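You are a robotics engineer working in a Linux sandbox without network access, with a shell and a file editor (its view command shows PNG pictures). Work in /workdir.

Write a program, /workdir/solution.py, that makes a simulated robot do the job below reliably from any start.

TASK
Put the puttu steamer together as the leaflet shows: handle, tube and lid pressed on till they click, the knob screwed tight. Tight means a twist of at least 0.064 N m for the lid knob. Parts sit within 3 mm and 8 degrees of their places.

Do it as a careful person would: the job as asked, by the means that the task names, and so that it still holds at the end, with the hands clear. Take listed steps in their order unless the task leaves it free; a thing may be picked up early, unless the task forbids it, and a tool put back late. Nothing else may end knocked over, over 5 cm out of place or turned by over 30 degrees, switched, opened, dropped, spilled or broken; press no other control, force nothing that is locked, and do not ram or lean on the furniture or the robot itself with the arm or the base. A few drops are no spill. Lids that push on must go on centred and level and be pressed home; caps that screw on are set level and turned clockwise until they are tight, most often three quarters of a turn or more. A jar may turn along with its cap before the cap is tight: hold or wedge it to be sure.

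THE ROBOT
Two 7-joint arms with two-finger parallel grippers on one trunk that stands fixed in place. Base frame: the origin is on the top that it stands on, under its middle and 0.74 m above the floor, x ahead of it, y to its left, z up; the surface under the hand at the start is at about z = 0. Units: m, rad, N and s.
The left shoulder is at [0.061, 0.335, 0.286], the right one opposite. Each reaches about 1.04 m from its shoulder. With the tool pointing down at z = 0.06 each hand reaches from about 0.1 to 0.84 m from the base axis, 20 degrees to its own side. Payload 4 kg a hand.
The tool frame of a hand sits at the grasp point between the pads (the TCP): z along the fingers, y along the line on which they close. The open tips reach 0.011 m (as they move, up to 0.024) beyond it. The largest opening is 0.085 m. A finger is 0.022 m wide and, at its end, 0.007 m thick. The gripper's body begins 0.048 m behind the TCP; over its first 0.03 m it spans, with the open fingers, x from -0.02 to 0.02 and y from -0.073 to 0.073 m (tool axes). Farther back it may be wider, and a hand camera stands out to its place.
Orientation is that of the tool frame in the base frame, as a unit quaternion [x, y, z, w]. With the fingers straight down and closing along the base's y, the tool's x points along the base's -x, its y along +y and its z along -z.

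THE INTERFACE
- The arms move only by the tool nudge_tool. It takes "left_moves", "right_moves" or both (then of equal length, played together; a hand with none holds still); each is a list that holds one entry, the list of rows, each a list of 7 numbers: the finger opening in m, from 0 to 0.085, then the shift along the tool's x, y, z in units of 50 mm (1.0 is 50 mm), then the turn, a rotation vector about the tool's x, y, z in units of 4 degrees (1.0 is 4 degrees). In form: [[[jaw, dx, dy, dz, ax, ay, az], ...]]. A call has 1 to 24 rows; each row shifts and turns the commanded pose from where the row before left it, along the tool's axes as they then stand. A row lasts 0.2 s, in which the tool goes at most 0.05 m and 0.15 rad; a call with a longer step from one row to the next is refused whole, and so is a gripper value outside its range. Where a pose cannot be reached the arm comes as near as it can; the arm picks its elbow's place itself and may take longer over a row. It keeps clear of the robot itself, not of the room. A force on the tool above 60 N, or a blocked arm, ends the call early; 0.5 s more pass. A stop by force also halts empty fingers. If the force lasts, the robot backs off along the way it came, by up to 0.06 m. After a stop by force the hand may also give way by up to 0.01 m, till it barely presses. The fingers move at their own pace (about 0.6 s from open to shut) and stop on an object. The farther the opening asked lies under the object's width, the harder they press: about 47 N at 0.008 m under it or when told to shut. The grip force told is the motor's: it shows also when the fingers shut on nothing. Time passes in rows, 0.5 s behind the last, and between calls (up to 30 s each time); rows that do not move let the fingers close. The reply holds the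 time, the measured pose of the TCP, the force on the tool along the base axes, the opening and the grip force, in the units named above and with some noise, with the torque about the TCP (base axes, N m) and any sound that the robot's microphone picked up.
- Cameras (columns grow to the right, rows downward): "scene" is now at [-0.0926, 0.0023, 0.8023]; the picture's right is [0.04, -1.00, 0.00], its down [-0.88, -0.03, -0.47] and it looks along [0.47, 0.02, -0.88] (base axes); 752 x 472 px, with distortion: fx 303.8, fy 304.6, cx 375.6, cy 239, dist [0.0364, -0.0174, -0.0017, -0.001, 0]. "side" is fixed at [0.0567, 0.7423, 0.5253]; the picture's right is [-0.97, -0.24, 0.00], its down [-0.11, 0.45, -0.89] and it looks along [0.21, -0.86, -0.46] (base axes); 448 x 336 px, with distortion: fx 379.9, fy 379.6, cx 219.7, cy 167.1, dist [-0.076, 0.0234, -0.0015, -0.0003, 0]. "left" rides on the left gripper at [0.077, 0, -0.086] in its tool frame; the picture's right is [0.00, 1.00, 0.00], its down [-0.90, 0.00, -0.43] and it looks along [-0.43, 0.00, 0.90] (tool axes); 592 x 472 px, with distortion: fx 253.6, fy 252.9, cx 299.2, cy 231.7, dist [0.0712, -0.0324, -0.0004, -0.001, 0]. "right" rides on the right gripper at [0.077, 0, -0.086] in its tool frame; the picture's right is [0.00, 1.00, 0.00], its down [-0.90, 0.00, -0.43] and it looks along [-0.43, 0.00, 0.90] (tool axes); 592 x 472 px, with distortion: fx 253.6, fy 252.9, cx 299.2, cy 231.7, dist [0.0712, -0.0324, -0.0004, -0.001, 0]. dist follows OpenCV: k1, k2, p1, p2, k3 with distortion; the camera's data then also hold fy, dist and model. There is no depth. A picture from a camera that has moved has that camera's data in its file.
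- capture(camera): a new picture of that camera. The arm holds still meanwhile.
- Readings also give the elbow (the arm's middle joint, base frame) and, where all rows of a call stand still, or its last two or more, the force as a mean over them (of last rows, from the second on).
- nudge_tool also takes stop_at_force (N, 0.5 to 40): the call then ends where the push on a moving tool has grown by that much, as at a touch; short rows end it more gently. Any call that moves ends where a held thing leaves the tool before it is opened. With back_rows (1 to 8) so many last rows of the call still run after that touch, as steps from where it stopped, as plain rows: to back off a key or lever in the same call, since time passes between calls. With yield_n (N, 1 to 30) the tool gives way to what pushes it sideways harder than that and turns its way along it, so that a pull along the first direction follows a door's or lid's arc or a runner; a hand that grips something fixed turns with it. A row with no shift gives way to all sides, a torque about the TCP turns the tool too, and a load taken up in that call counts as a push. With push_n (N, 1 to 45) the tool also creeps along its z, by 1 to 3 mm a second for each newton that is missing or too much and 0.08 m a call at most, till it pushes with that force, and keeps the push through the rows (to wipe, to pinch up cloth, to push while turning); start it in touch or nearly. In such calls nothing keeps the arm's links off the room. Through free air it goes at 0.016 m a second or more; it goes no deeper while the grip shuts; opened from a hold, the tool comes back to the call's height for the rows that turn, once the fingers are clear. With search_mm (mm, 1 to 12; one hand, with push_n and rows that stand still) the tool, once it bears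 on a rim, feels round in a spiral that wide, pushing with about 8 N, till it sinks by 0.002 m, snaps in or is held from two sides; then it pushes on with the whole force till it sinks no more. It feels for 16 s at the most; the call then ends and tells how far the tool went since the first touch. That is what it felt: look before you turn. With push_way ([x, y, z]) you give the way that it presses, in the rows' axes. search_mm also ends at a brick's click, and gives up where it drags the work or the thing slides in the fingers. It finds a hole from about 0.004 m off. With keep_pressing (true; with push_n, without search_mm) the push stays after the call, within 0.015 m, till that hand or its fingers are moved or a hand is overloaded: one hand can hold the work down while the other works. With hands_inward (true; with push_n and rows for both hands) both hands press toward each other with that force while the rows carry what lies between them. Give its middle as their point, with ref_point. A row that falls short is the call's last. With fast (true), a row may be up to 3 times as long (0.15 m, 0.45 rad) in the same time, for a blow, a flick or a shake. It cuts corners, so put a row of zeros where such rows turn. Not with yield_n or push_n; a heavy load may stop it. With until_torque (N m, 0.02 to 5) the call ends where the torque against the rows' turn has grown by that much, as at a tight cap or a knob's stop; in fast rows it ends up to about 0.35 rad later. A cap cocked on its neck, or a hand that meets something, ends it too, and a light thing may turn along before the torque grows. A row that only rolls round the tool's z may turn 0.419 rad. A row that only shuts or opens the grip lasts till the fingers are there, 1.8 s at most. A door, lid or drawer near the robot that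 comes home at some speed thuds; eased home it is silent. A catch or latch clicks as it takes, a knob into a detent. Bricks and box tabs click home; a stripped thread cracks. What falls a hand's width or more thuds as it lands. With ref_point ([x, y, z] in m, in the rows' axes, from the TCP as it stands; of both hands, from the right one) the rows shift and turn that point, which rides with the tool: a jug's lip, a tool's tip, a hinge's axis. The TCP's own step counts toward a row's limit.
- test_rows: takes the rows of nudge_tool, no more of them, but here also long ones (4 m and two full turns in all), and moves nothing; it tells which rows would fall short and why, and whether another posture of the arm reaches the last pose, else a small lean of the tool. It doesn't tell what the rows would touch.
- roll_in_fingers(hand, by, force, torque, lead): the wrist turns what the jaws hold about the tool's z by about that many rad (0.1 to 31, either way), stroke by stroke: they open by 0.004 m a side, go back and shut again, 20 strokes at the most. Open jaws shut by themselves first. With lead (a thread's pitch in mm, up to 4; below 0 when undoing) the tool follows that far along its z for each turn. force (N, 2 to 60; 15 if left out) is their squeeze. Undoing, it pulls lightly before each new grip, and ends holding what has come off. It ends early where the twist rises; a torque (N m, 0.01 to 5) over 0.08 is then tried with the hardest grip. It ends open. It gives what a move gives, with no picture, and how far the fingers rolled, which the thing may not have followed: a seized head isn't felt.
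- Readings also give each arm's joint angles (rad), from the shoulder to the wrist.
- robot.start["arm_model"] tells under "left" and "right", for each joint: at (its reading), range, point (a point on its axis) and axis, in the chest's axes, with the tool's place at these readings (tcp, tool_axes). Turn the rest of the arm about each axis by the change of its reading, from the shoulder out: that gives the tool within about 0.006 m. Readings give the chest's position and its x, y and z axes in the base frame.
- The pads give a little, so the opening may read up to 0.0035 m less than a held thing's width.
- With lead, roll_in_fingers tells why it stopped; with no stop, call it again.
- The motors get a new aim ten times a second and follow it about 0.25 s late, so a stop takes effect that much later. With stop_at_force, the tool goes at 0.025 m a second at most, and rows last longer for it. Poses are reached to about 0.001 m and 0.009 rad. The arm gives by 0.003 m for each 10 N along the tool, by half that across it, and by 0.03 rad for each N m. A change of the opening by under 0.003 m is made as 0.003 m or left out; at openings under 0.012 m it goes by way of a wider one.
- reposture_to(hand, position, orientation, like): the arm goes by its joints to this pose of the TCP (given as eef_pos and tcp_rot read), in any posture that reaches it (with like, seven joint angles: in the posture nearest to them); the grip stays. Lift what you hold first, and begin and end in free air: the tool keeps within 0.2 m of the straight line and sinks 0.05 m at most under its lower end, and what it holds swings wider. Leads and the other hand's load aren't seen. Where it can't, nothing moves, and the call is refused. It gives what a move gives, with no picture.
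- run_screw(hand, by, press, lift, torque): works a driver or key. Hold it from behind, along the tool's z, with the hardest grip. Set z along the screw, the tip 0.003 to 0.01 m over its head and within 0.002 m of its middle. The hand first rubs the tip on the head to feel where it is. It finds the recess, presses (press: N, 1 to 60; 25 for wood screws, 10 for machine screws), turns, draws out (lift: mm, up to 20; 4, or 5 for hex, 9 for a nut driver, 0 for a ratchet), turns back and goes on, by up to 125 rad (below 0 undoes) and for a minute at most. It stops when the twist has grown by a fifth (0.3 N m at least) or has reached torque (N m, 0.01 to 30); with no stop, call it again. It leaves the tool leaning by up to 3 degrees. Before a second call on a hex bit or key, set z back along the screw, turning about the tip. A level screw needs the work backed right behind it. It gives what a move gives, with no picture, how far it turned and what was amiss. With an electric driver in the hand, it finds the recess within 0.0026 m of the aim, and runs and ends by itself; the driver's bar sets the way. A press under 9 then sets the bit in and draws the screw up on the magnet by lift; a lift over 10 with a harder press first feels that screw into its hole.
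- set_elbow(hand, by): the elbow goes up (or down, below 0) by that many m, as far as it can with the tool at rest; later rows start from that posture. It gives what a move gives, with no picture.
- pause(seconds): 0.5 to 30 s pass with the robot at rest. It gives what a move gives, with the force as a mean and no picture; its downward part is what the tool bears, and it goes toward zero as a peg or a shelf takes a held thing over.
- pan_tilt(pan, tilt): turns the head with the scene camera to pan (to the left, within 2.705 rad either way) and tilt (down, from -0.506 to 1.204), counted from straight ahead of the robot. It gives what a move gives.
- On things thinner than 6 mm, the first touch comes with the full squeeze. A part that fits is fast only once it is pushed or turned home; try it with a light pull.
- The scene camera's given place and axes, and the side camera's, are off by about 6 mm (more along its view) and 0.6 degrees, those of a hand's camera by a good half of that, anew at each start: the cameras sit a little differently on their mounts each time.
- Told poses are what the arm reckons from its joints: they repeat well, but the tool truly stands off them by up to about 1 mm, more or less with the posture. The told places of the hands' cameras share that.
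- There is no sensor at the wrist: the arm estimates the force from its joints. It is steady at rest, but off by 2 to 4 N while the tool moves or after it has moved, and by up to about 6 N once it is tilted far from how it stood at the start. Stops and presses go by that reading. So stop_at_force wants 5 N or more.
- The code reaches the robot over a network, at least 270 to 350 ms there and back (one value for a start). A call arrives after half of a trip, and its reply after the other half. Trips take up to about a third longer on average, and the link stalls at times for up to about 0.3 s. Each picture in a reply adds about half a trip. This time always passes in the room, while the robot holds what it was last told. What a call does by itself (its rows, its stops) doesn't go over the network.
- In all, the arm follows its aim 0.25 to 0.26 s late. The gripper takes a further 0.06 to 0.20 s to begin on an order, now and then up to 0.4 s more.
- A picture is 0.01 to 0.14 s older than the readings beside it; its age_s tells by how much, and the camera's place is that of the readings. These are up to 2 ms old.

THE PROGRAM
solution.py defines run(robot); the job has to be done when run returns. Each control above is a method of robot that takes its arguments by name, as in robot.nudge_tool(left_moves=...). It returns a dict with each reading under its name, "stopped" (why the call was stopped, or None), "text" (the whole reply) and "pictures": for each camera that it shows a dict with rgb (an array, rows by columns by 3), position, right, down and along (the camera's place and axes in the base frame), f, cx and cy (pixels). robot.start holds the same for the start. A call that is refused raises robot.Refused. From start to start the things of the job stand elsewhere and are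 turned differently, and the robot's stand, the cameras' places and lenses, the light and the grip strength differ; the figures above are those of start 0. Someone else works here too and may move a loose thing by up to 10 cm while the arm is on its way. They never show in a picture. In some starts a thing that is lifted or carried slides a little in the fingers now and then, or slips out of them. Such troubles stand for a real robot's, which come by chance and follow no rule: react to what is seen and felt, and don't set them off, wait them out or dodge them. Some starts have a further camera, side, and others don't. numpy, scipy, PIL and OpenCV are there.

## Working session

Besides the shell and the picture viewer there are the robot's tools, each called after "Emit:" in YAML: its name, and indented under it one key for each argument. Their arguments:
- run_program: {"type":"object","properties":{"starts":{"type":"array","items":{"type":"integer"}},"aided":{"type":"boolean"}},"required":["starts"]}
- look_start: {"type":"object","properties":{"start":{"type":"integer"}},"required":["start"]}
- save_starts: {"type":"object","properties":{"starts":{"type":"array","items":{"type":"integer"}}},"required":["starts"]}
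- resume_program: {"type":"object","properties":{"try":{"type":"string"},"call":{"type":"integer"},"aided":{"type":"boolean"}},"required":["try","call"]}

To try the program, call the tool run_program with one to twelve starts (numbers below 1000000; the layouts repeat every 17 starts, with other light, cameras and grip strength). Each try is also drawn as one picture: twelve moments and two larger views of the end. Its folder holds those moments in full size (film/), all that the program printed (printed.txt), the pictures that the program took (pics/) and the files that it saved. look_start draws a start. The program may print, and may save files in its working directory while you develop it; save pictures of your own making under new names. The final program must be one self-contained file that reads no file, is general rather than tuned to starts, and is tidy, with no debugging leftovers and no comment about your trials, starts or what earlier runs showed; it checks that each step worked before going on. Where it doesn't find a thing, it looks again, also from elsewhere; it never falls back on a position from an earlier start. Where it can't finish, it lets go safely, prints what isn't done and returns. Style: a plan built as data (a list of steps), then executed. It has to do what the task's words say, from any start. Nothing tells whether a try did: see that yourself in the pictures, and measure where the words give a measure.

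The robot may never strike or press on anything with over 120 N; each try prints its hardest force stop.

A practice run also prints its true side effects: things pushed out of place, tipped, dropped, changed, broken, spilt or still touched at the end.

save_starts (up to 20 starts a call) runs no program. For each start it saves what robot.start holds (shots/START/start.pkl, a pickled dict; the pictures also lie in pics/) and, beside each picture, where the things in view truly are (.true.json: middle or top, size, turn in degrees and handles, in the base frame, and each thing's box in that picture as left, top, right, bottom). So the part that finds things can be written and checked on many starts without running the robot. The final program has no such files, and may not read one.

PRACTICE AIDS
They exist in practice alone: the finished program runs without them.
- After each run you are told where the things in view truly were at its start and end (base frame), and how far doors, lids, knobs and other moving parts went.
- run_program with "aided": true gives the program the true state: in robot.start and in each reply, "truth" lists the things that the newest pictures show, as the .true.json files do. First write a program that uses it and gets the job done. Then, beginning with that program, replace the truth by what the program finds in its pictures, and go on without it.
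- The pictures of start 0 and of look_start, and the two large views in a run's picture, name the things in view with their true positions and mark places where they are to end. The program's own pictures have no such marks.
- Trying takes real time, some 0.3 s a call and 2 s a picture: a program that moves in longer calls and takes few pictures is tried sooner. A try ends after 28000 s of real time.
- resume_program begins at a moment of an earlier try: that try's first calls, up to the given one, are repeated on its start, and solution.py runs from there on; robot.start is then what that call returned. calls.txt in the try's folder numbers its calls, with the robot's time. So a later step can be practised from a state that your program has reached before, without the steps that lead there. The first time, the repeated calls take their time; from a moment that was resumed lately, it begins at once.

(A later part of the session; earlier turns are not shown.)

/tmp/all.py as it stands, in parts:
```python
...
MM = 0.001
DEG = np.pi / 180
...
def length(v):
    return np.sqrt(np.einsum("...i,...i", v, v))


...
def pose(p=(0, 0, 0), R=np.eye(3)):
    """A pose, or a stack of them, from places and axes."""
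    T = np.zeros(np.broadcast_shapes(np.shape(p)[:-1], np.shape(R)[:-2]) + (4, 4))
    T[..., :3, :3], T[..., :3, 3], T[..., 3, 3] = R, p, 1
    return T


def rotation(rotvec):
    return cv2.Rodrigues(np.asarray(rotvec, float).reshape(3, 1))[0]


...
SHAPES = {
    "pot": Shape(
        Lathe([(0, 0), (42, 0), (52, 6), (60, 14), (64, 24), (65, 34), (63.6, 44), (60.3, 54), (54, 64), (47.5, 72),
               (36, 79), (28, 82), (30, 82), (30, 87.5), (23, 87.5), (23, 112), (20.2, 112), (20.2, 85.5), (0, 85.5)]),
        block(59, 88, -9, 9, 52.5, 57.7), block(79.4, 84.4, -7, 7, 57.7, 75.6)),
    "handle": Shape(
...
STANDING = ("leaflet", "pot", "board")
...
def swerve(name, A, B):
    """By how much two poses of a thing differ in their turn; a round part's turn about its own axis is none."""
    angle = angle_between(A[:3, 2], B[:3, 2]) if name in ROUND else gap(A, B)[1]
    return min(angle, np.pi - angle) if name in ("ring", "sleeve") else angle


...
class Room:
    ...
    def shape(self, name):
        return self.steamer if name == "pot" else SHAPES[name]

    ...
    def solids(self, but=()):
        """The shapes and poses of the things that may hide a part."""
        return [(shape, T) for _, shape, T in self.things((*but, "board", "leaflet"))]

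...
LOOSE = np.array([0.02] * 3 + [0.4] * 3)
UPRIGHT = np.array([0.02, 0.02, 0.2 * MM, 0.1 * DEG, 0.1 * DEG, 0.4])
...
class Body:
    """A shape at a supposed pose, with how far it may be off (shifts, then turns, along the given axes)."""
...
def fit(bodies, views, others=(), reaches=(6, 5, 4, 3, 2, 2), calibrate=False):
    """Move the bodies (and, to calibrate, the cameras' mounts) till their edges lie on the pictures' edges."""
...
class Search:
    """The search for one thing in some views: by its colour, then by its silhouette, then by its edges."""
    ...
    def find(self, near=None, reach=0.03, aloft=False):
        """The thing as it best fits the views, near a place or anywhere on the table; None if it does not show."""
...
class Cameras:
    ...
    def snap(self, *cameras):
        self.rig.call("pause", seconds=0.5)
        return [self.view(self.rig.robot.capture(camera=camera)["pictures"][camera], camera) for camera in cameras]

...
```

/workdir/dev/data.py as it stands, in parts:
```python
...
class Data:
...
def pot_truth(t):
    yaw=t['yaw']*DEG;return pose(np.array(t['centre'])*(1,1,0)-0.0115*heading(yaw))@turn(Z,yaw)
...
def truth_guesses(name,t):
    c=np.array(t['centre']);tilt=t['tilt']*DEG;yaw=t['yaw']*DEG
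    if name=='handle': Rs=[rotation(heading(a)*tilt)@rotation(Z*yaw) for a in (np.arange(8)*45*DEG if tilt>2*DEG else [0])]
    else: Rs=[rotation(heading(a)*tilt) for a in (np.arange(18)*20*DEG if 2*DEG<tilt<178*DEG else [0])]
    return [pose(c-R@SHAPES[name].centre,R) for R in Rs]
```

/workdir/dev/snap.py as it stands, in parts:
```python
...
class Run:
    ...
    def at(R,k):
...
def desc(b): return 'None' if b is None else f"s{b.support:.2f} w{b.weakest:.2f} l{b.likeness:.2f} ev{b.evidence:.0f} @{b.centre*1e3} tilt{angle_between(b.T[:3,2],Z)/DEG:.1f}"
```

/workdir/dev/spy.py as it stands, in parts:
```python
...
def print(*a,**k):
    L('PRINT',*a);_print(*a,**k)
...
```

```bash
cd /workdir && cat > dev/reg.py <<'EOF'
"""regression of Search.find on spied runs: python dev/reg.py RUN..."""
exec(open('/workdir/dev/snap.py').read())
import os
def truth_fit(j,name,t,views):
    room=j.room
    if name=='pot': gs=[pot_truth(t)]
    else:
        gs=truth_guesses(name,t)
        if name=='handle' and t['tilt']>60: gs=[pose(np.array(t['centre'])-R@SHAPES[name].centre,R) for R in [rotation(Z*(t['yaw']+y)*DEG)@rotation(X*r*DEG) for r in (90,180,270) for y in (0,90,180,270)]]
    bs=[Body(room.shape(name),T,UPRIGHT if name in STANDING else LOOSE) for T in gs]
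    for b in bs: fit([b],views,room.solids(but=(name,)),(3,2,2))
    return max(bs,key=lambda b:b.evidence)
bad=0;n=0;T0=0
for f in sys.argv[1:]:
    R=Run(f)
    for k,s in enumerate(R.snaps):
        if s['what']!='find' or s['extra'][0] in('board','leaflet'): continue
        name=s['extra'][0]
        if os.environ.get('ONLY') and name not in os.environ['ONLY'].split(): continue
        j,s,args=R.at(k);views=j.search.views
        t=s['truth'].get(name)
        if not t: continue
        t0=time.time();b=j.search.find(*args,**s['kw']);dt=time.time()-t0;T0+=dt
        tb=truth_fit(j,name,t,views)
        ok=b is not None and length(b.centre-tb.centre)<1.5*MM and swerve(name,b.T,tb.T)<4*DEG
        n+=1;bad+=not ok
        if not ok or os.environ.get('ALL'): print(f,k,name,len(views),'near' if args and args[0] is not None else 'any ','OK ' if ok else 'BAD',desc(b),'| truth',desc(tb),f'{dt:.1f}s',flush=True)
print(bad,'bad of',n,f'{T0:.0f}s')
EOF
export OMP_NUM_THREADS=1 OPENBLAS_NUM_THREADS=1; (python dev/reg.py 027_start0 > /tmp/r0.txt &  python dev/reg.py 027_start3 > /tmp/r3.txt; wait); cut -c1-220 /tmp/r0.txt /tmp/r3.txt
```

```text
027_start0 1 pot 3 any  BAD s0.41 w0.15 l0.61 ev159 @[233.28 -38.71  55.9 ] tilt0.0 | truth s0.42 w0.25 l1.00 ev195 @[235.81 -38.61  55.92] tilt0.0 0.8s
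027_start0 2 tube 3 any  BAD s0.42 w0.21 l0.64 ev143 @[455.98  72.8   25.18] tilt92.0 | truth s0.35 w0.17 l1.00 ev56 @[456.03  72.78  25.24] tilt88.0 0.8s
027_start0 10 tube 1 near BAD s0.61 w0.61 l0.58 ev334 @[450.46  74.6   25.88] tilt91.3 | truth s0.26 w0.26 l1.00 ev-48 @[451.2   73.63  29.4 ] tilt92.8 0.1s
027_start0 17 tube 9 near BAD None | truth s0.45 w0.44 l1.00 ev50 @[387.53 416.24  71.76] tilt1.9 0.3s
027_start0 18 tube 9 any  BAD s0.16 w0.12 l0.16 ev-167 @[ 408.69 -302.55   39.39] tilt83.7 | truth s0.45 w0.44 l1.00 ev50 @[387.53 416.24  71.76] tilt1.9 2.1s
027_start0 24 knob 9 any  BAD s0.39 w0.38 l0.50 ev58 @[ 293.43 -270.23   22.51] tilt154.2 | truth s0.68 w0.63 l1.00 ev166 @[ 293.41 -268.18   20.92] tilt1.4 1.1s
027_start0 25 handle 1 near BAD s0.39 w0.39 l0.51 ev61 @[ 210.5  -314.79   21.77] tilt94.1 | truth s0.57 w0.57 l1.00 ev190 @[ 209.64 -313.51   20.27] tilt1.3 0.3s
027_start0 27 lid 2 near BAD s0.54 w0.54 l0.70 ev78 @[ 373.27 -331.72   19.97] tilt10.7 | truth s0.64 w0.64 l1.00 ev127 @[ 373.8  -330.35   21.07] tilt1.7 0.3s
027_start0 40 disc 2 near BAD s0.48 w0.24 l0.70 ev84 @[246.86 260.43  17.3 ] tilt3.4 | truth s0.59 w0.42 l1.00 ev128 @[248.35 257.99  23.01] tilt0.7 0.1s
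027_start0 49 disc 1 near BAD s0.71 w0.71 l0.49 ev150 @[250.33 258.4   24.19] tilt16.2 | truth s0.76 w0.76 l1.00 ev164 @[248.73 257.62  25.17] tilt2.6 0.1s
027_start0 50 disc 2 near BAD s0.46 w0.38 l0.64 ev117 @[251.29 260.74  18.21] tilt2.6 | truth s0.66 w0.57 l1.00 ev269 @[248.95 257.73  23.79] tilt1.0 0.2s
027_start0 57 tube 1 near BAD None | truth s0.59 w0.59 l1.00 ev263 @[388.76 417.96  69.63] tilt0.1 0.1s
027_start0 58 tube 1 any  BAD s0.17 w0.17 l0.16 ev-73 @[256.25 480.11  29.83] tilt94.2 | truth s0.59 w0.59 l1.00 ev263 @[388.76 417.96  69.63] tilt0.1 0.1s
027_start0 59 tube 1 any  BAD None | truth s0.45 w0.45 l1.00 ev45 @[392.15 419.9   64.7 ] tilt1.5 0.1s
027_start0 60 tube 1 any  BAD None | truth s0.45 w0.45 l1.00 ev45 @[392.15 419.9   64.7 ] tilt1.5 0.1s
027_start0 61 tube 1 any  BAD None | truth s0.45 w0.45 l1.00 ev45 @[392.15 419.9   64.7 ] tilt1.5 0.1s
027_start0 62 tube 8 any  BAD s0.21 w0.15 l0.41 ev-111 @[524.03 -46.44  25.97] tilt89.2 | truth s0.61 w0.60 l1.00 ev302 @[389.22 417.85  70.8 ] tilt0.3 1.1s
027_start0 63 tube 1 near BAD s0.33 w0.33 l0.32 ev22 @[525.61 -51.01  31.18] tilt87.3 | truth s0.00 w0.00 l1.00 ev0 @[389. 418.  70.] tilt0.0 0.1s
027_start0 64 tube 2 near BAD s0.20 w0.19 l0.41 ev-220 @[532.71 -97.97  39.43] tilt88.6 | truth s0.00 w0.00 l1.00 ev0 @[389. 418.  70.] tilt0.0 0.3s
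027_start0 65 tube 1 any  BAD s0.22 w0.22 l0.34 ev-33 @[633.65 301.85  25.63] tilt99.0 | truth s0.00 w0.00 l1.00 ev0 @[389. 418.  70.] tilt0.0 0.4s
027_start0 66 tube 8 any  BAD s0.22 w0.17 l0.35 ev-94 @[527.52 -96.09  31.7 ] tilt89.9 | truth s0.61 w0.60 l1.00 ev302 @[389.22 417.85  70.8 ] tilt0.3 1.2s
027_start0 67 tube 1 near BAD s0.19 w0.19 l0.28 ev-121 @[ 536.08 -132.8    38.42] tilt93.0 | truth s0.00 w0.00 l1.00 ev0 @[389. 418.  70.] tilt0.0 0.2s
027_start0 68 tube 1 any  BAD s0.18 w0.18 l0.35 ev-41 @[638.12 362.    31.36] tilt91.4 | truth s0.00 w0.00 l1.00 ev0 @[389. 418.  70.] tilt0.0 0.3s
027_start0 69 tube 8 any  BAD s0.19 w0.13 l0.20 ev-145 @[ 530.46 -131.3    74.29] tilt2.3 | truth s0.61 w0.60 l1.00 ev302 @[389.22 417.85  70.8 ] tilt0.3 1.3s
027_start0 70 tube 1 near BAD s0.22 w0.22 l0.28 ev-88 @[ 540.34 -196.57   39.06] tilt90.3 | truth s0.00 w0.00 l1.00 ev0 @[389. 418.  70.] tilt0.0 0.2s
027_start0 71 tube 1 any  BAD s0.30 w0.30 l0.30 ev1 @[ 545.66 -255.54   37.71] tilt90.1 | truth s0.00 w0.00 l1.00 ev0 @[389. 418.  70.] tilt0.0 0.4s
027_start0 72 tube 2 near BAD s0.14 w0.11 l0.37 ev-305 @[ 544.81 -213.62   29.19] tilt94.6 | truth s0.00 w0.00 l1.00 ev0 @[389. 418.  70.] tilt0.0 0.2s
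027_start0 73 tube 1 any  BAD s0.16 w0.16 l0.33 ev-127 @[ 540.3  -142.35   31.34] tilt82.9 | truth s0.00 w0.00 l1.00 ev0 @[389. 418.  70.] tilt0.0 0.3s
027_start0 74 pot 1 near BAD s0.25 w0.25 l0.47 ev-66 @[216.58 -89.35  65.15] tilt0.0 | truth s0.58 w0.58 l1.00 ev392 @[220.47 -83.87  65.21] tilt0.1 0.2s
027_start0 75 pot 1 any  BAD s0.49 w0.49 l0.44 ev233 @[186.26 -54.93  65.21] tilt0.0 | truth s0.58 w0.58 l1.00 ev392 @[220.47 -83.87  65.21] tilt0.1 0.2s
027_start0 76 pot 2 near BAD s0.25 w0.23 l0.50 ev-129 @[220.18 -89.51  65.16] tilt0.0 | truth s0.54 w0.50 l1.00 ev628 @[220.35 -83.46  65.23] tilt0.1 0.4s
027_start0 77 pot 1 any  BAD s0.22 w0.22 l0.45 ev-93 @[216.43 -96.45  65.15] tilt0.0 | truth s0.50 w0.50 l1.00 ev247 @[220.2  -82.99  65.19] tilt0.0 0.2s
027_start0 82 tube 2 near BAD None | truth s0.07 w0.07 l1.00 ev2 @[389.8  418.13  70.31] tilt1.4 0.2s
027_start0 83 tube 1 any  BAD s0.27 w0.27 l0.22 ev-9 @[ 313.18 -292.22   63.39] tilt7.4 | truth s0.45 w0.45 l1.00 ev44 @[391.   419.11  66.06] tilt1.4 0.2s
027_start0 84 tube 1 near BAD s0.20 w0.20 l0.25 ev-62 @[ 330.7  -327.44   31.77] tilt92.0 | truth s0.00 w0.00 l1.00 ev0 @[389. 418.  70.] tilt0.0 0.1s
027_start0 85 tube 1 any  BAD s0.20 w0.20 l0.32 ev-72 @[ 338.8  -347.38   44.92] tilt98.8 | truth s0.00 w0.00 l1.00 ev0 @[389. 418.  70.] tilt0.0 0.1s
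027_start0 86 tube 1 any  BAD s0.29 w0.29 l0.21 ev-4 @[ 353.13 -316.56   80.55] tilt13.1 | truth s0.45 w0.45 l1.00 ev44 @[391.   419.11  66.06] tilt1.4 0.2s
027_start0 87 tube 1 near BAD s0.14 w0.14 l0.24 ev-124 @[ 371.   -346.26   64.34] tilt2.3 | truth s0.00 w0.00 l1.00 ev0 @[389. 418.  70.] tilt0.0 0.1s
027_start0 88 tube 1 any  BAD s0.17 w0.17 l0.25 ev-109 @[ 346.89 -338.48   25.73] tilt91.5 | truth s0.00 w0.00 l1.00 ev0 @[389. 418.  70.] tilt0.0 0.1s
027_start0 89 tube 1 any  BAD s0.28 w0.28 l0.21 ev-6 @[ 360.27 -321.46   68.25] tilt12.7 | truth s0.45 w0.45 l1.00 ev44 @[391.   419.11  66.06] tilt1.4 0.2s
027_start0 90 tube 1 near BAD s0.14 w0.14 l0.33 ev-115 @[ 363.48 -377.34   34.84] tilt89.3 | truth s0.00 w0.00 l1.00 ev0 @[389. 418.  70.] tilt0.0 0.1s
027_start0 91 tube 1 any  BAD s0.16 w0.16 l0.30 ev-110 @[ 371.47 -371.43   29.7 ] tilt98.9 | truth s0.00 w0.00 l1.00 ev0 @[389. 418.  70.] tilt0.0 0.1s
027_start0 92 tube 8 any  BAD s0.21 w0.16 l0.40 ev-111 @[524.42 -47.17  23.72] tilt92.2 | truth s0.60 w0.58 l1.00 ev291 @[389.31 417.77  70.87] tilt0.2 1.2s
027_start0 93 tube 1 near BAD s0.32 w0.32 l0.34 ev12 @[527.84 -49.61  35.68] tilt98.1 | truth s0.00 w0.00 l1.00 ev0 @[389. 418.  70.] tilt0.0 0.1s
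027_start0 94 tube 2 near BAD s0.22 w0.19 l0.40 ev-147 @[ 533.17 -100.95   38.59] tilt91.4 | truth s0.00 w0.00 l1.00 ev0 @[389. 418.  70.] tilt0.0 0.3s
027_start0 95 tube 1 any  BAD s0.22 w0.22 l0.35 ev-33 @[643.59 326.03  22.18] tilt91.1 | truth s0.00 w0.00 l1.00 ev0 @[389. 418.  70.] tilt0.0 0.3s
027_start0 96 tube 8 any  BAD s0.25 w0.13 l0.33 ev-77 @[ 529.35 -103.96   26.1 ] tilt92.8 | truth s0.60 w0.58 l1.00 ev291 @[389.31 417.77  70.87] tilt0.2 1.2s
027_start0 97 tube 1 near BAD s0.22 w0.22 l0.28 ev-95 @[ 536.67 -144.69   34.26] tilt95.4 | truth s0.00 w0.00 l1.00 ev0 @[389. 418.  70.] tilt0.0 0.1s
027_start0 98 tube 1 any  BAD s0.19 w0.19 l0.38 ev-37 @[624.46 346.23  28.62] tilt91.4 | truth s0.00 w0.00 l1.00 ev0 @[389. 418.  70.] tilt0.0 0.3s
027_start0 99 tube 8 any  BAD s0.15 w0.13 l0.38 ev-300 @[ 378.05 -330.31   80.22] tilt1.5 | truth s0.60 w0.58 l1.00 ev291 @[389.31 417.77  70.87] tilt0.2 1.3s
027_start0 100 tube 1 near BAD s0.19 w0.19 l0.34 ev-76 @[ 385.7  -324.51   40.73] tilt179.4 | truth s0.00 w0.00 l1.00 ev0 @[389. 418.  70.] tilt0.0 0.1s
027_start0 101 tube 1 any  BAD s0.14 w0.14 l0.39 ev-72 @[ 356.99 -370.67   37.97] tilt92.4 | truth s0.00 w0.00 l1.00 ev0 @[389. 418.  70.] tilt0.0 0.3s
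027_start0 103 pot 2 near BAD s0.26 w0.25 l0.49 ev-125 @[223.5  -84.86  65.12] tilt0.0 | truth s0.49 w0.47 l1.00 ev576 @[219.87 -83.2   65.26] tilt0.1 0.3s
027_start0 104 pot 1 any  BAD s0.24 w0.24 l0.42 ev-78 @[224.02 -86.53  65.11] tilt0.0 | truth s0.47 w0.47 l1.00 ev236 @[219.55 -83.63  65.21] tilt0.0 0.3s
027_start0 105 pot 2 near BAD s0.31 w0.28 l0.49 ev21 @[221.09 -84.78  65.1 ] tilt0.0 | truth s0.51 w0.47 l1.00 ev620 @[219.7  -83.57  65.28] tilt0.0 0.3s
027_start0 107 tube 2 near BAD None | truth s0.00 w0.00 l1.00 ev0 @[389. 418.  70.] tilt0.0 0.2s
027_start0 108 tube 1 any  BAD s0.27 w0.27 l0.22 ev-10 @[ 314.16 -292.59   61.13] tilt7.1 | truth s0.44 w0.44 l1.00 ev43 @[392.19 420.    64.96] tilt1.3 0.2s
027_start0 109 tube 1 near BAD s0.19 w0.19 l0.26 ev-89 @[ 333.64 -322.52   26.54] tilt90.3 | truth s0.00 w0.00 l1.00 ev0 @[389. 418.  70.] tilt0.0 0.1s
027_start0 110 tube 1 any  BAD s0.18 w0.18 l0.33 ev-95 @[ 333.23 -344.06   28.54] tilt91.1 | truth s0.00 w0.00 l1.00 ev0 @[389. 418.  70.] tilt0.0 0.2s
027_start0 111 tube 1 any  BAD s0.29 w0.29 l0.21 ev-2 @[ 354.73 -317.65   77.55] tilt12.4 | truth s0.44 w0.44 l1.00 ev43 @[392.19 420.    64.96] tilt1.3 0.2s
027_start0 112 tube 1 near BAD s0.17 w0.17 l0.37 ev-97 @[ 346.69 -360.76   35.51] tilt97.5 | truth s0.00 w0.00 l1.00 ev0 @[389. 418.  70.] tilt0.0 0.1s
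027_start0 113 tube 1 any  BAD s0.17 w0.17 l0.37 ev-92 @[ 347.69 -361.29   27.07] tilt94.3 | truth s0.00 w0.00 l1.00 ev0 @[389. 418.  70.] tilt0.0 0.2s
027_start0 114 tube 1 any  BAD s0.29 w0.29 l0.21 ev-4 @[ 360.44 -321.6    67.92] tilt12.5 | truth s0.44 w0.44 l1.00 ev43 @[392.19 420.    64.96] tilt1.3 0.2s
027_start0 115 tube 1 near BAD s0.18 w0.18 l0.38 ev-92 @[ 348.77 -360.85   43.42] tilt98.4 | truth s0.00 w0.00 l1.00 ev0 @[389. 418.  70.] tilt0.0 0.1s
027_start0 116 tube 1 any  BAD s0.18 w0.18 l0.39 ev-91 @[ 348.6  -360.79   43.16] tilt98.4 | truth s0.00 w0.00 l1.00 ev0 @[389. 418.  70.] tilt0.0 0.2s
027_start0 117 tube 8 any  BAD s0.19 w0.12 l0.40 ev-138 @[523.29 -47.22  25.06] tilt91.1 | truth s0.60 w0.59 l1.00 ev297 @[389.58 417.87  70.99] tilt0.3 1.2s
027_start0 118 tube 1 near BAD s0.15 w0.15 l0.33 ev-91 @[518.08 -51.54  31.63] tilt98.3 | truth s0.00 w0.00 l1.00 ev0 @[389. 418.  70.] tilt0.0 0.1s
027_start0 119 tube 1 any  BAD s0.24 w0.24 l0.33 ev-38 @[523.48 -50.74  31.83] tilt96.7 | truth s0.00 w0.00 l1.00 ev0 @[389. 418.  70.] tilt0.0 0.2s
027_start0 120 tube 2 near BAD s0.22 w0.20 l0.40 ev-154 @[532.43 -98.37  40.35] tilt91.5 | truth s0.00 w0.00 l1.00 ev0 @[389. 418.  70.] tilt0.0 0.3s
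027_start0 121 tube 1 any  BAD s0.23 w0.23 l0.34 ev-30 @[634.43 295.64  23.43] tilt96.3 | truth s0.00 w0.00 l1.00 ev0 @[389. 418.  70.] tilt0.0 0.3s
027_start0 122 tube 2 near BAD None | truth s0.00 w0.00 l1.00 ev0 @[389. 418.  70.] tilt0.0 0.2s
027_start0 123 tube 1 any  BAD None | truth s0.00 w0.00 l1.00 ev0 @[389. 418.  70.] tilt0.0 0.0s
027_start0 124 tube 8 any  BAD s0.24 w0.16 l0.36 ev-72 @[526.67 -85.12  29.23] tilt92.5 | truth s0.60 w0.59 l1.00 ev297 @[389.58 417.87  70.99] tilt0.3 1.3s
027_start0 125 tube 1 near BAD s0.23 w0.23 l0.29 ev-78 @[524.08 -47.23  46.49] tilt101.1 | truth s0.00 w0.00 l1.00 ev0 @[389. 418.  70.] tilt0.0 0.1s
027_start0 126 tube 1 any  BAD s0.23 w0.23 l0.29 ev-61 @[525.24 -47.96  30.46] tilt90.6 | truth s0.00 w0.00 l1.00 ev0 @[389. 418.  70.] tilt0.0 0.2s
027_start0 127 tube 2 near BAD s0.25 w0.25 l0.40 ev-84 @[524.46 -45.63  25.95] tilt91.8 | truth s0.00 w0.00 l1.00 ev0 @[389. 418.  70.] tilt0.0 0.3s
027_start0 128 tube 1 any  BAD s0.23 w0.23 l0.34 ev-68 @[522.93 -40.11  26.  ] tilt91.9 | truth s0.00 w0.00 l1.00 ev0 @[389. 418.  70.] tilt0.0 0.2s
027_start0 129 tube 2 near BAD s0.14 w0.06 l0.38 ev-244 @[521.91 -45.79  26.98] tilt88.5 | truth s0.00 w0.00 l1.00 ev0 @[389. 418.  70.] tilt0.0 0.3s
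027_start0 130 tube 1 any  BAD s0.20 w0.20 l0.32 ev-99 @[ 538.26 -159.37   41.63] tilt90.7 | truth s0.00 w0.00 l1.00 ev0 @[389. 418.  70.] tilt0.0 0.2s
027_start0 131 tube 8 any  BAD s0.19 w0.11 l0.34 ev-126 @[ 530.09 -114.47   27.6 ] tilt91.8 | truth s0.60 w0.59 l1.00 ev297 @[389.58 417.87  70.99] tilt0.3 1.3s
027_start0 132 tube 1 near BAD s0.28 w0.28 l0.29 ev-15 @[525.92 -52.95  25.29] tilt91.1 | truth s0.00 w0.00 l1.00 ev0 @[389. 418.  70.] tilt0.0 0.1s
027_start0 133 tube 1 any  BAD s0.27 w0.27 l0.19 ev-13 @[ 547.02 -310.58   48.67] tilt2.2 | truth s0.00 w0.00 l1.00 ev0 @[389. 418.  70.] tilt0.0 0.3s
82 bad of 98 44s
027_start3 1 pot 3 any  BAD s0.32 w0.11 l0.47 ev19 @[209.73 -66.28  56.01] tilt0.0 | truth s0.24 w0.21 l1.00 ev-62 @[228.33 -75.29  56.02] tilt0.0 0.8s
027_start3 2 tube 3 any  BAD s0.35 w0.31 l0.56 ev56 @[329.82 219.41  41.82] tilt95.0 | truth s0.21 w0.15 l1.00 ev-85 @[326.09 214.13  40.6 ] tilt92.1 0.8s
027_start3 7 tube 1 near BAD s0.53 w0.53 l0.58 ev187 @[328.06 213.77  36.63] tilt91.7 | truth s0.25 w0.25 l1.00 ev-40 @[327.45 214.25  37.29] tilt90.4 0.1s
027_start3 10 tube 1 near BAD s0.26 w0.26 l0.57 ev-43 @[325.12 218.62  36.4 ] tilt90.9 | truth s0.18 w0.18 l1.00 ev-133 @[326.39 215.02  38.2 ] tilt90.6 0.1s
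027_start3 12 tube 1 near BAD s0.59 w0.59 l0.57 ev258 @[326.83 215.59  37.27] tilt92.4 | truth s0.23 w0.23 l1.00 ev-65 @[327.16 215.31  37.54] tilt91.6 0.1s
027_start3 15 tube 1 near BAD s0.61 w0.61 l0.59 ev351 @[327.72 210.83  34.22] tilt91.4 | truth s0.13 w0.13 l1.00 ev-200 @[326.56 214.88  37.48] tilt89.7 0.1s
027_start3 22 tube 9 near BAD None | truth s0.49 w0.39 l1.00 ev188 @[395.37 419.33  69.37] tilt0.4 0.3s
027_start3 23 tube 9 any  BAD s0.16 w0.07 l0.25 ev-117 @[ 460.51 -384.37   31.54] tilt94.4 | truth s0.49 w0.39 l1.00 ev188 @[395.37 419.33  69.37] tilt0.4 1.8s
027_start3 25 sleeve 9 any  BAD s0.58 w0.48 l0.76 ev257 @[ 311.01 -361.68   39.64] tilt1.7 | truth s0.57 w0.52 l1.00 ev258 @[ 311.44 -362.8    38.73] tilt0.2 1.1s
027_start3 26 handle 9 any  BAD s0.44 w0.35 l0.57 ev164 @[ 383.08 -268.03   19.13] tilt85.8 | truth s0.54 w0.46 l1.00 ev295 @[ 380.93 -268.46   20.81] tilt0.3 4.5s
027_start3 30 handle 1 near BAD s0.38 w0.38 l0.36 ev56 @[ 383.28 -266.17   21.6 ] tilt178.6 | truth s0.59 w0.59 l1.00 ev201 @[ 379.01 -266.33   20.37] tilt1.2 0.3s
027_start3 31 handle 2 near BAD s0.34 w0.28 l0.37 ev56 @[ 381.53 -266.06   21.13] tilt8.6 | truth s0.55 w0.54 l1.00 ev340 @[ 379.36 -266.14   21.16] tilt0.3 0.5s
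027_start3 33 lid 2 near BAD s0.47 w0.28 l0.73 ev118 @[ 428.93 -389.3    19.83] tilt15.1 | truth s0.63 w0.61 l1.00 ev237 @[ 428.2  -389.51   21.05] tilt0.4 0.3s
027_start3 38 pot 2 near BAD s0.44 w0.41 l0.57 ev382 @[210.82 -68.96  55.99] tilt0.0 | truth s0.51 w0.49 l1.00 ev586 @[228.04 -76.62  56.  ] tilt0.0 0.3s
027_start3 39 handle 1 near BAD s0.40 w0.40 l0.59 ev68 @[ 377.43 -267.2    19.85] tilt96.6 | truth s0.56 w0.56 l1.00 ev187 @[ 379.69 -266.25   20.96] tilt1.1 0.3s
027_start3 40 handle 2 near BAD s0.38 w0.37 l0.47 ev112 @[ 377.3  -266.2    19.85] tilt96.9 | truth s0.54 w0.53 l1.00 ev346 @[ 379.55 -266.15   21.43] tilt0.6 0.5s
027_start3 43 knob 2 near BAD s0.44 w0.42 l0.57 ev48 @[ 298.62 -251.34   23.53] tilt13.1 | truth s0.58 w0.51 l1.00 ev95 @[ 297.83 -250.72   22.11] tilt1.3 0.2s
027_start3 48 handle 1 near BAD s0.28 w0.28 l0.35 ev-11 @[ 385.99 -263.09   31.69] tilt7.6 | truth s0.51 w0.51 l1.00 ev153 @[ 378.89 -268.68   18.58] tilt1.0 0.3s
027_start3 49 handle 1 any  BAD s0.46 w0.46 l0.35 ev114 @[ 378.65 -271.47   17.71] tilt1.4 | truth s0.51 w0.51 l1.00 ev153 @[ 378.89 -268.68   18.58] tilt1.0 0.3s
< truncated lines 103-115 >
...0.60 w0.57 l1.00 ev268 @[394.19 417.36  71.91] tilt0.1 1.0s
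027_start3 92 tube 1 near BAD s0.21 w0.21 l0.34 ev-74 @[ 535.96 -195.33   19.06] tilt77.3 | truth s0.00 w0.00 l1.00 ev0 @[394. 418.  70.] tilt0.0 0.1s
027_start3 93 tube 1 any  BAD s0.25 w0.25 l0.37 ev-38 @[ 533.73 -147.87   12.87] tilt82.5 | truth s0.00 w0.00 l1.00 ev0 @[394. 418.  70.] tilt0.0 0.2s
027_start3 94 tube 2 near BAD s0.17 w0.17 l0.37 ev-224 @[ 531.91 -153.71   24.62] tilt89.0 | truth s0.00 w0.00 l1.00 ev0 @[394. 418.  70.] tilt0.0 0.3s
027_start3 95 tube 1 any  BAD s0.22 w0.22 l0.34 ev-41 @[ 567.3  -465.45   24.28] tilt90.5 | truth s0.00 w0.00 l1.00 ev0 @[394. 418.  70.] tilt0.0 0.3s
027_start3 96 tube 2 near BAD s0.14 w0.13 l0.22 ev-220 @[ 539.47 -402.97   29.03] tilt88.4 | truth s0.00 w0.00 l1.00 ev0 @[394. 418.  70.] tilt0.0 0.3s
027_start3 97 tube 1 any  BAD s0.24 w0.24 l0.34 ev-45 @[ 544.32 -277.64   37.02] tilt91.2 | truth s0.00 w0.00 l1.00 ev0 @[394. 418.  70.] tilt0.0 0.2s
027_start3 98 tube 2 near BAD s0.18 w0.13 l0.39 ev-192 @[ 544.66 -340.37   36.31] tilt89.5 | truth s0.00 w0.00 l1.00 ev0 @[394. 418.  70.] tilt0.0 0.3s
027_start3 99 tube 1 any  BAD s0.20 w0.20 l0.37 ev-90 @[ 538.41 -153.75   40.55] tilt86.6 | truth s0.00 w0.00 l1.00 ev0 @[394. 418.  70.] tilt0.0 0.2s
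027_start3 100 tube 8 any  BAD s0.24 w0.12 l0.39 ev-75 @[ 533.77 -298.21   32.  ] tilt95.1 | truth s0.60 w0.57 l1.00 ev268 @[394.19 417.36  71.91] tilt0.1 1.1s
027_start3 101 tube 1 near BAD s0.29 w0.29 l0.35 ev-5 @[ 541.48 -284.     33.68] tilt98.5 | truth s0.00 w0.00 l1.00 ev0 @[394. 418.  70.] tilt0.0 0.1s
027_start3 102 tube 1 any  BAD s0.27 w0.27 l0.36 ev-26 @[ 537.85 -185.47   39.77] tilt94.5 | truth s0.00 w0.00 l1.00 ev0 @[394. 418.  70.] tilt0.0 0.2s
027_start3 103 tube 2 near BAD s0.16 w0.04 l0.36 ev-220 @[ 530.19 -247.31   23.94] tilt86.4 | truth s0.00 w0.00 l1.00 ev0 @[394. 418.  70.] tilt0.0 0.3s
027_start3 104 tube 1 any  BAD s0.32 w0.32 l0.29 ev16 @[ 528.72 -112.85   17.6 ] tilt86.5 | truth s0.00 w0.00 l1.00 ev0 @[394. 418.  70.] tilt0.0 0.3s
027_start3 105 tube 2 near BAD s0.15 w0.12 l0.35 ev-261 @[ 530.92 -168.41   26.48] tilt94.4 | truth s0.58 w0.58 l1.00 ev17 @[394.6  416.79  71.44] tilt0.7 0.3s
027_start3 106 tube 1 any  BAD s0.12 w0.12 l0.27 ev-29 @[614.66 169.99  69.75] tilt175.2 | truth s0.58 w0.58 l1.00 ev17 @[394.6  416.79  71.44] tilt0.7 0.3s
027_start3 107 tube 8 any  BAD s0.23 w0.17 l0.40 ev-103 @[ 535.4  -276.61   24.12] tilt91.9 | truth s0.60 w0.57 l1.00 ev268 @[394.19 417.36  71.91] tilt0.1 1.0s
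027_start3 108 tube 1 near BAD s0.26 w0.26 l0.34 ev-31 @[ 540.1  -236.86   21.83] tilt96.3 | truth s0.00 w0.00 l1.00 ev0 @[394. 418.  70.] tilt0.0 0.1s
027_start3 109 tube 1 any  BAD s0.19 w0.19 l0.37 ev-113 @[ 547.38 -394.69   24.52] tilt94.8 | truth s0.00 w0.00 l1.00 ev0 @[394. 418.  70.] tilt0.0 0.2s
027_start3 110 pot 1 near BAD s0.35 w0.35 l0.41 ev54 @[268.29 -65.88  65.15] tilt0.0 | truth s0.51 w0.51 l1.00 ev247 @[273.3  -66.95  65.19] tilt0.0 0.2s
027_start3 113 tube 2 near BAD None | truth s0.00 w0.00 l1.00 ev0 @[394. 418.  70.] tilt0.0 0.2s
027_start3 114 tube 1 any  BAD s0.25 w0.25 l0.30 ev-15 @[ 473.69 -405.95   41.36] tilt94.3 | truth s0.43 w0.43 l1.00 ev42 @[396.08 419.92  67.45] tilt1.3 0.3s
027_start3 115 tube 1 near BAD s0.12 w0.12 l0.33 ev-143 @[ 539.05 -381.4    37.95] tilt91.6 | truth s0.00 w0.00 l1.00 ev0 @[394. 418.  70.] tilt0.0 0.1s
027_start3 116 tube 1 any  BAD s0.27 w0.27 l0.37 ev-27 @[ 543.45 -384.54   27.98] tilt88.7 | truth s0.00 w0.00 l1.00 ev0 @[394. 418.  70.] tilt0.0 0.3s
027_start3 117 tube 2 near BAD s0.23 w0.19 l0.44 ev-133 @[ 543.82 -341.95   26.08] tilt91.1 | truth s0.00 w0.00 l1.00 ev0 @[394. 418.  70.] tilt0.0 0.2s
027_start3 118 tube 1 any  BAD s0.26 w0.26 l0.38 ev-39 @[ 541.45 -276.15   18.1 ] tilt101.8 | truth s0.00 w0.00 l1.00 ev0 @[394. 418.  70.] tilt0.0 0.3s
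027_start3 119 tube 2 near BAD s0.21 w0.21 l0.45 ev-218 @[ 546.46 -336.55   35.97] tilt89.4 | truth s0.00 w0.00 l1.00 ev0 @[394. 418.  70.] tilt0.0 0.2s
027_start3 120 tube 1 any  BAD s0.27 w0.27 l0.34 ev-10 @[601.61 288.18  22.65] tilt90.0 | truth s0.00 w0.00 l1.00 ev0 @[394. 418.  70.] tilt0.0 0.3s
027_start3 121 tube 2 near BAD s0.09 w0.02 l0.16 ev-234 @[587.17 249.95  26.05] tilt93.0 | truth s0.07 w0.07 l1.00 ev-1 @[395.16 419.24  69.42] tilt2.4 0.2s
027_start3 122 tube 1 any  BAD None | truth s0.07 w0.07 l1.00 ev-1 @[395.16 419.24  69.42] tilt2.4 0.0s
027_start3 123 tube 1 any  BAD s0.24 w0.24 l0.26 ev-21 @[ 462.9  -399.15   47.62] tilt62.8 | truth s0.43 w0.43 l1.00 ev42 @[396.08 419.92  67.45] tilt1.3 0.4s
027_start3 124 tube 1 near BAD s0.14 w0.14 l0.18 ev-130 @[ 486.03 -403.21   36.55] tilt87.6 | truth s0.50 w0.50 l1.00 ev27 @[394.69 419.25  69.92] tilt1.3 0.1s
027_start3 125 tube 1 any  BAD s0.22 w0.22 l0.28 ev-69 @[ 535.   -366.73   29.07] tilt94.3 | truth s0.50 w0.50 l1.00 ev27 @[394.69 419.25  69.92] tilt1.3 0.3s
027_start3 126 tube 2 near BAD s0.16 w0.08 l0.39 ev-236 @[ 538.7  -323.6    25.91] tilt87.4 | truth s0.50 w0.50 l1.00 ev27 @[394.69 419.25  69.92] tilt1.3 0.3s
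027_start3 127 tube 1 any  BAD s0.30 w0.30 l0.36 ev2 @[ 541.05 -171.89   31.93] tilt93.0 | truth s0.00 w0.00 l1.00 ev0 @[394. 418.  70.] tilt0.0 0.3s
027_start3 128 tube 2 near BAD s0.25 w0.21 l0.43 ev-91 @[ 542.39 -227.14   32.15] tilt94.7 | truth s0.00 w0.00 l1.00 ev0 @[394. 418.  70.] tilt0.0 0.3s
027_start3 129 tube 1 any  BAD s0.29 w0.29 l0.34 ev-6 @[ 538.17 -209.15   45.27] tilt92.6 | truth s0.00 w0.00 l1.00 ev0 @[394. 418.  70.] tilt0.0 0.2s
027_start3 130 tube 2 near BAD s0.24 w0.19 l0.44 ev-93 @[ 540.43 -239.93   37.81] tilt92.8 | truth s0.00 w0.00 l1.00 ev0 @[394. 418.  70.] tilt0.0 0.3s
027_start3 131 tube 1 any  BAD s0.23 w0.23 l0.36 ev-24 @[653.44 312.36  37.26] tilt96.6 | truth s0.00 w0.00 l1.00 ev0 @[394. 418.  70.] tilt0.0 0.3s
027_start3 132 tube 2 near BAD s0.07 w0.01 l0.17 ev-273 @[639.14 272.17  35.97] tilt88.3 | truth s0.00 w0.00 l1.00 ev0 @[394. 418.  70.] tilt0.0 0.2s
027_start3 133 tube 1 any  BAD None | truth s0.00 w0.00 l1.00 ev0 @[394. 418.  70.] tilt0.0 0.0s
027_start3 134 tube 1 any  BAD s0.22 w0.22 l0.25 ev-25 @[ 463.12 -366.56   29.86] tilt97.8 | truth s0.43 w0.43 l1.00 ev42 @[396.08 419.92  67.45] tilt1.3 0.3s
027_start3 135 tube 1 near BAD s0.25 w0.25 l0.28 ev-27 @[ 428.32 -337.2    27.77] tilt92.7 | truth s0.51 w0.51 l1.00 ev26 @[394.52 419.75  70.45] tilt0.8 0.2s
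027_start3 136 tube 1 any  BAD s0.29 w0.29 l0.28 ev-6 @[538.35 -54.33  20.34] tilt98.0 | truth s0.51 w0.51 l1.00 ev26 @[394.52 419.75  70.45] tilt0.8 0.3s
027_start3 137 tube 2 near BAD s0.30 w0.24 l0.39 ev11 @[ 531.39 -111.41   27.55] tilt92.2 | truth s0.51 w0.51 l1.00 ev26 @[394.52 419.75  70.45] tilt0.8 0.2s
027_start3 138 tube 3 near BAD s0.18 w0.11 l0.39 ev-218 @[ 531.08 -138.61   24.84] tilt90.1 | truth s0.47 w0.44 l1.00 ev45 @[394.72 419.81  70.17] tilt0.5 0.4s
027_start3 139 tube 1 any  BAD s0.27 w0.27 l0.44 ev-15 @[641.85 226.94  21.87] tilt94.7 | truth s0.46 w0.46 l1.00 ev20 @[394.51 418.92  70.4 ] tilt1.2 0.3s
027_start3 140 tube 2 near BAD s0.08 w0.00 l0.18 ev-298 @[634.36 196.04  29.76] tilt93.8 | truth s0.46 w0.46 l1.00 ev20 @[394.51 418.92  70.4 ] tilt1.2 0.2s
027_start3 141 tube 1 any  BAD None | truth s0.00 w0.00 l1.00 ev0 @[394. 418.  70.] tilt0.0 0.0s
027_start3 142 tube 8 any  BAD s0.22 w0.20 l0.37 ev-84 @[ 532.13 -111.32   21.8 ] tilt91.7 | truth s0.62 w0.59 l1.00 ev285 @[394.04 417.46  71.41] tilt0.0 1.0s
027_start3 143 tube 1 near BAD s0.15 w0.15 l0.31 ev-92 @[ 526.45 -117.35   32.06] tilt93.0 | truth s0.00 w0.00 l1.00 ev0 @[394. 418.  70.] tilt0.0 0.1s
027_start3 144 tube 1 any  BAD s0.26 w0.26 l0.32 ev-31 @[ 531.33 -112.79   28.18] tilt87.5 | truth s0.00 w0.00 l1.00 ev0 @[394. 418.  70.] tilt0.0 0.1s
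027_start3 145 tube 2 near BAD s0.16 w0.13 l0.39 ev-264 @[ 536.4  -158.33   30.6 ] tilt95.2 | truth s0.00 w0.00 l1.00 ev0 @[394. 418.  70.] tilt0.0 0.3s
027_start3 146 tube 1 any  BAD s0.22 w0.22 l0.37 ev-36 @[641.57 195.14  34.29] tilt99.4 | truth s0.00 w0.00 l1.00 ev0 @[394. 418.  70.] tilt0.0 0.4s
027_start3 147 tube 2 near BAD s0.09 w0.01 l0.15 ev-281 @[626.09 165.32  25.59] tilt92.6 | truth s0.00 w0.00 l1.00 ev0 @[394. 418.  70.] tilt0.0 0.2s
027_start3 148 tube 1 any  BAD None | truth s0.00 w0.00 l1.00 ev0 @[394. 418.  70.] tilt0.0 0.1s
027_start3 149 tube 8 any  BAD s0.20 w0.19 l0.36 ev-107 @[ 532.3  -239.33   29.57] tilt90.1 | truth s0.62 w0.59 l1.00 ev285 @[394.04 417.46  71.41] tilt0.0 1.1s
027_start3 150 tube 1 near BAD s0.21 w0.21 l0.34 ev-106 @[ 541.94 -286.57   32.3 ] tilt88.2 | truth s0.00 w0.00 l1.00 ev0 @[394. 418.  70.] tilt0.0 0.1s
027_start3 151 tube 1 any  BAD s0.28 w0.28 l0.38 ev-7 @[626.34 269.12  35.91] tilt89.0 | truth s0.00 w0.00 l1.00 ev0 @[394. 418.  70.] tilt0.0 0.3s
027_start3 152 tube 2 near BAD s0.10 w0.01 l0.19 ev-218 @[633.98 319.36  22.79] tilt94.4 | truth s0.00 w0.00 l1.00 ev0 @[394. 418.  70.] tilt0.0 0.2s
027_start3 153 tube 1 any  BAD None | truth s0.00 w0.00 l1.00 ev0 @[394. 418.  70.] tilt0.0 0.0s
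027_start3 154 tube 8 any  BAD s0.26 w0.16 l0.38 ev-52 @[ 534.25 -299.04   31.11] tilt93.4 | truth s0.62 w0.59 l1.00 ev285 @[394.04 417.46  71.41] tilt0.0 1.1s
027_start3 155 tube 1 near BAD s0.20 w0.20 l0.35 ev-124 @[ 545.06 -351.39   36.63] tilt91.1 | truth s0.00 w0.00 l1.00 ev0 @[394. 418.  70.] tilt0.0 0.2s
027_start3 156 tube 1 any  BAD s0.28 w0.28 l0.36 ev-7 @[611.8  270.81  36.97] tilt92.2 | truth s0.00 w0.00 l1.00 ev0 @[394. 418.  70.] tilt0.0 0.3s
027_start3 157 tube 2 near BAD s0.13 w0.01 l0.16 ev-197 @[600.29 247.96  29.62] tilt94.5 | truth s0.23 w0.23 l1.00 ev6 @[391.7  418.49  71.62] tilt2.0 0.2s
027_start3 158 tube 1 any  BAD None | truth s0.23 w0.23 l1.00 ev6 @[391.7  418.49  71.62] tilt2.0 0.1s
027_start3 162 tube 2 near BAD None | truth s0.00 w0.00 l1.00 ev0 @[394. 418.  70.] tilt0.0 0.2s
027_start3 163 tube 1 any  BAD s0.25 w0.25 l0.31 ev-15 @[ 473.67 -405.83   41.55] tilt94.3 | truth s0.42 w0.42 l1.00 ev40 @[395.99 419.83  67.23] tilt1.4 0.3s
027_start3 164 tube 1 near BAD s0.11 w0.11 l0.33 ev-148 @[ 539.81 -382.34   37.16] tilt90.6 | truth s0.00 w0.00 l1.00 ev0 @[394. 418.  70.] tilt0.0 0.1s
027_start3 165 tube 1 any  BAD s0.27 w0.27 l0.35 ev-25 @[ 543.13 -384.26   29.3 ] tilt93.6 | truth s0.00 w0.00 l1.00 ev0 @[394. 418.  70.] tilt0.0 0.2s
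027_start3 166 tube 2 near BAD s0.21 w0.18 l0.43 ev-168 @[ 543.85 -341.98   25.8 ] tilt92.5 | truth s0.00 w0.00 l1.00 ev0 @[394. 418.  70.] tilt0.0 0.2s
027_start3 167 tube 1 any  BAD s0.26 w0.26 l0.37 ev-41 @[ 541.14 -276.32   14.51] tilt102.7 | truth s0.00 w0.00 l1.00 ev0 @[394. 418.  70.] tilt0.0 0.2s
027_start3 168 tube 2 near BAD s0.09 w0.05 l0.38 ev-491 @[ 539.19 -324.11   24.89] tilt91.3 | truth s0.00 w0.00 l1.00 ev0 @[394. 418.  70.] tilt0.0 0.2s
027_start3 169 tube 1 any  BAD s0.17 w0.17 l0.43 ev-35 @[ 448.5  -441.58   43.33] tilt102.1 | truth s0.00 w0.00 l1.00 ev0 @[394. 418.  70.] tilt0.0 0.2s
027_start3 170 tube 1 any  BAD s0.23 w0.23 l0.28 ev-22 @[ 469.11 -387.28   31.07] tilt82.8 | truth s0.42 w0.42 l1.00 ev40 @[395.99 419.83  67.23] tilt1.4 0.3s
027_start3 171 tube 1 near BAD s0.18 w0.18 l0.37 ev-107 @[ 457.89 -359.36   32.84] tilt92.3 | truth s0.00 w0.00 l1.00 ev0 @[394. 418.  70.] tilt0.0 0.1s
027_start3 172 tube 1 any  BAD s0.21 w0.21 l0.35 ev-71 @[ 455.87 -355.74   42.39] tilt89.7 | truth s0.00 w0.00 l1.00 ev0 @[394. 418.  70.] tilt0.0 0.2s
027_start3 173 tube 1 any  BAD s0.23 w0.23 l0.26 ev-23 @[ 463.93 -399.     46.09] tilt62.7 | truth s0.42 w0.42 l1.00 ev40 @[395.99 419.83  67.23] tilt1.4 0.3s
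027_start3 174 tube 1 near BAD s0.15 w0.15 l0.37 ev-132 @[ 475.53 -367.17   21.64] tilt91.8 | truth s0.00 w0.00 l1.00 ev0 @[394. 418.  70.] tilt0.0 0.1s
027_start3 175 tube 1 any  BAD s0.18 w0.18 l0.35 ev-104 @[ 471.93 -370.97   31.15] tilt95.7 | truth s0.00 w0.00 l1.00 ev0 @[394. 418.  70.] tilt0.0 0.1s
027_start3 176 tube 8 any  BAD s0.19 w0.14 l0.20 ev-101 @[ 529.12 -239.35   66.8 ] tilt4.0 | truth s0.56 w0.42 l1.00 ev311 @[393.98 417.38  70.7 ] tilt0.1 1.3s
027_start3 177 tube 1 near BAD s0.27 w0.27 l0.37 ev-18 @[ 539.02 -272.79   22.4 ] tilt88.9 | truth s0.00 w0.00 l1.00 ev0 @[394. 418.  70.] tilt0.0 0.1s
027_start3 178 tube 1 any  BAD s0.28 w0.28 l0.38 ev-6 @[ 423.38 -398.     63.95] tilt176.4 | truth s0.00 w0.00 l1.00 ev0 @[394. 418.  70.] tilt0.0 0.2s
027_start3 179 tube 2 near BAD s0.20 w0.15 l0.37 ev-134 @[ 429.81 -392.58   67.25] tilt1.6 | truth s0.00 w0.00 l1.00 ev0 @[394. 418.  70.] tilt0.0 0.3s
027_start3 180 tube 1 any  BAD s0.15 w0.15 l0.34 ev-77 @[ 471.9  -377.72   18.41] tilt90.7 | truth s0.00 w0.00 l1.00 ev0 @[394. 418.  70.] tilt0.0 0.2s
027_start3 181 tube 8 any  BAD s0.26 w0.15 l0.36 ev-59 @[ 530.46 -262.71   28.75] tilt92.5 | truth s0.56 w0.42 l1.00 ev311 @[393.98 417.38  70.7 ] tilt0.1 1.3s
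027_start3 182 tube 1 near BAD s0.34 w0.34 l0.34 ev27 @[ 540.6  -265.9    27.43] tilt101.7 | truth s0.00 w0.00 l1.00 ev0 @[394. 418.  70.] tilt0.0 0.1s
027_start3 183 tube 2 near BAD s0.21 w0.19 l0.46 ev-187 @[ 540.55 -202.17   37.18] tilt93.4 | truth s0.00 w0.00 l1.00 ev0 @[394. 418.  70.] tilt0.0 0.3s
027_start3 184 tube 1 any  BAD s0.21 w0.21 l0.34 ev-97 @[ 541.05 -166.62   37.25] tilt92.2 | truth s0.00 w0.00 l1.00 ev0 @[394. 418.  70.] tilt0.0 0.2s
027_start3 185 tube 8 any  BAD s0.29 w0.21 l0.38 ev-13 @[ 538.62 -385.52   24.06] tilt86.3 | truth s0.56 w0.42 l1.00 ev311 @[393.98 417.38  70.7 ] tilt0.1 1.2s
027_start3 186 tube 1 near BAD s0.22 w0.22 l0.32 ev-97 @[ 544.57 -322.55   25.78] tilt94.4 | truth s0.00 w0.00 l1.00 ev0 @[394. 418.  70.] tilt0.0 0.1s
027_start3 187 tube 1 any  BAD s0.26 w0.26 l0.38 ev-33 @[ 544.36 -276.1    38.06] tilt87.6 | truth s0.00 w0.00 l1.00 ev0 @[394. 418.  70.] tilt0.0 0.3s
027_start3 188 tube 2 near BAD s0.08 w0.04 l0.39 ev-357 @[ 534.54 -274.77   28.41] tilt89.3 | truth s0.00 w0.00 l1.00 ev0 @[394. 418.  70.] tilt0.0 0.3s
027_start3 189 tube 1 any  BAD s0.28 w0.28 l0.29 ev-15 @[ 543.4  -401.56   13.67] tilt88.8 | truth s0.00 w0.00 l1.00 ev0 @[394. 418.  70.] tilt0.0 0.2s
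027_start3 190 tube 2 near BAD s0.24 w0.22 l0.41 ev-102 @[ 538.77 -389.71   26.65] tilt89.9 | truth s0.53 w0.53 l1.00 ev20 @[393.38 420.43  70.5 ] tilt2.4 0.2s
027_start3 191 tube 1 any  BAD s0.27 w0.27 l0.29 ev-24 @[ 537.42 -379.28   30.76] tilt89.2 | truth s0.53 w0.53 l1.00 ev20 @[393.38 420.43  70.5 ] tilt2.4 0.2s
027_start3 192 tube 2 near BAD s0.15 w0.08 l0.38 ev-231 @[ 542.09 -380.95   23.46] tilt92.0 | truth s0.53 w0.53 l1.00 ev20 @[393.38 420.43  70.5 ] tilt2.4 0.3s
027_start3 193 tube 1 any  BAD s0.23 w0.23 l0.34 ev-61 @[ 552.24 -401.22   36.09] tilt102.0 | truth s0.00 w0.00 l1.00 ev0 @[394. 418.  70.] tilt0.0 0.2s
027_start3 194 tube 2 near BAD s0.21 w0.05 l0.36 ev-158 @[ 539.14 -390.09   26.36] tilt88.3 | truth s0.00 w0.00 l1.00 ev0 @[394. 418.  70.] tilt0.0 0.2s
027_start3 195 tube 1 any  BAD s0.38 w0.38 l0.31 ev72 @[ 530.8  -391.33   37.28] tilt92.1 | truth s0.00 w0.00 l1.00 ev0 @[394. 418.  70.] tilt0.0 0.2s
131 bad of 153 56s
```

```bash
cd /workdir && ls -t dev | head -30 | tr '\n' ' '; export OMP_NUM_THREADS=1; python - <<'EOF'
exec(open('/workdir/dev/data.py').read())
d=Data('/workdir/runs/024_start2');print([(v.name.split('/')[1],v.tag) for v in d.views])
EOF
```

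```text
reg.py lg.sh spy.py snap.py dry.py sub.py worlds.pkl worlds.py data.py labels.pkl label.py sheet.py mock.py gather.py build.sh e1.py lib1.py x.sh meas.py mont.py lib0.py [('00_scene_scene', 'scene'), ('01_survey_left', 'survey'), ('02_survey_left', 'survey'), ('03_survey_right', 'survey'), ('04_survey_right', 'survey'), ('05_scene_scene', 'scene'), ('06_pot_left', 'pot'), ('07_pot_left', 'pot'), ('08_pot_left', 'pot'), ('09_pot_left', 'pot'), ('10_ring_left', 'ring'), ('11_ring_left', 'ring'), ('12_disc_left', 'disc'), ('13_disc_left', 'disc'), ('14_tube_left', 'tube'), ('15_tube_left', 'tube'), ('16_pot_right', 'pot'), ('17_pot_right', 'pot'), ('18_pot_right', 'pot'), ('19_pot_right', 'pot'), ('20_handle_right', 'handle'), ('21_handle_right', 'handle'), ('22_sleeve_right', 'sleeve'), ('23_sleeve_right', 'sleeve'), ('24_lid_right', 'lid'), ('25_lid_right', 'lid'), ('26_knob_right', 'knob'), ('27_knob_right', 'knob')]
```

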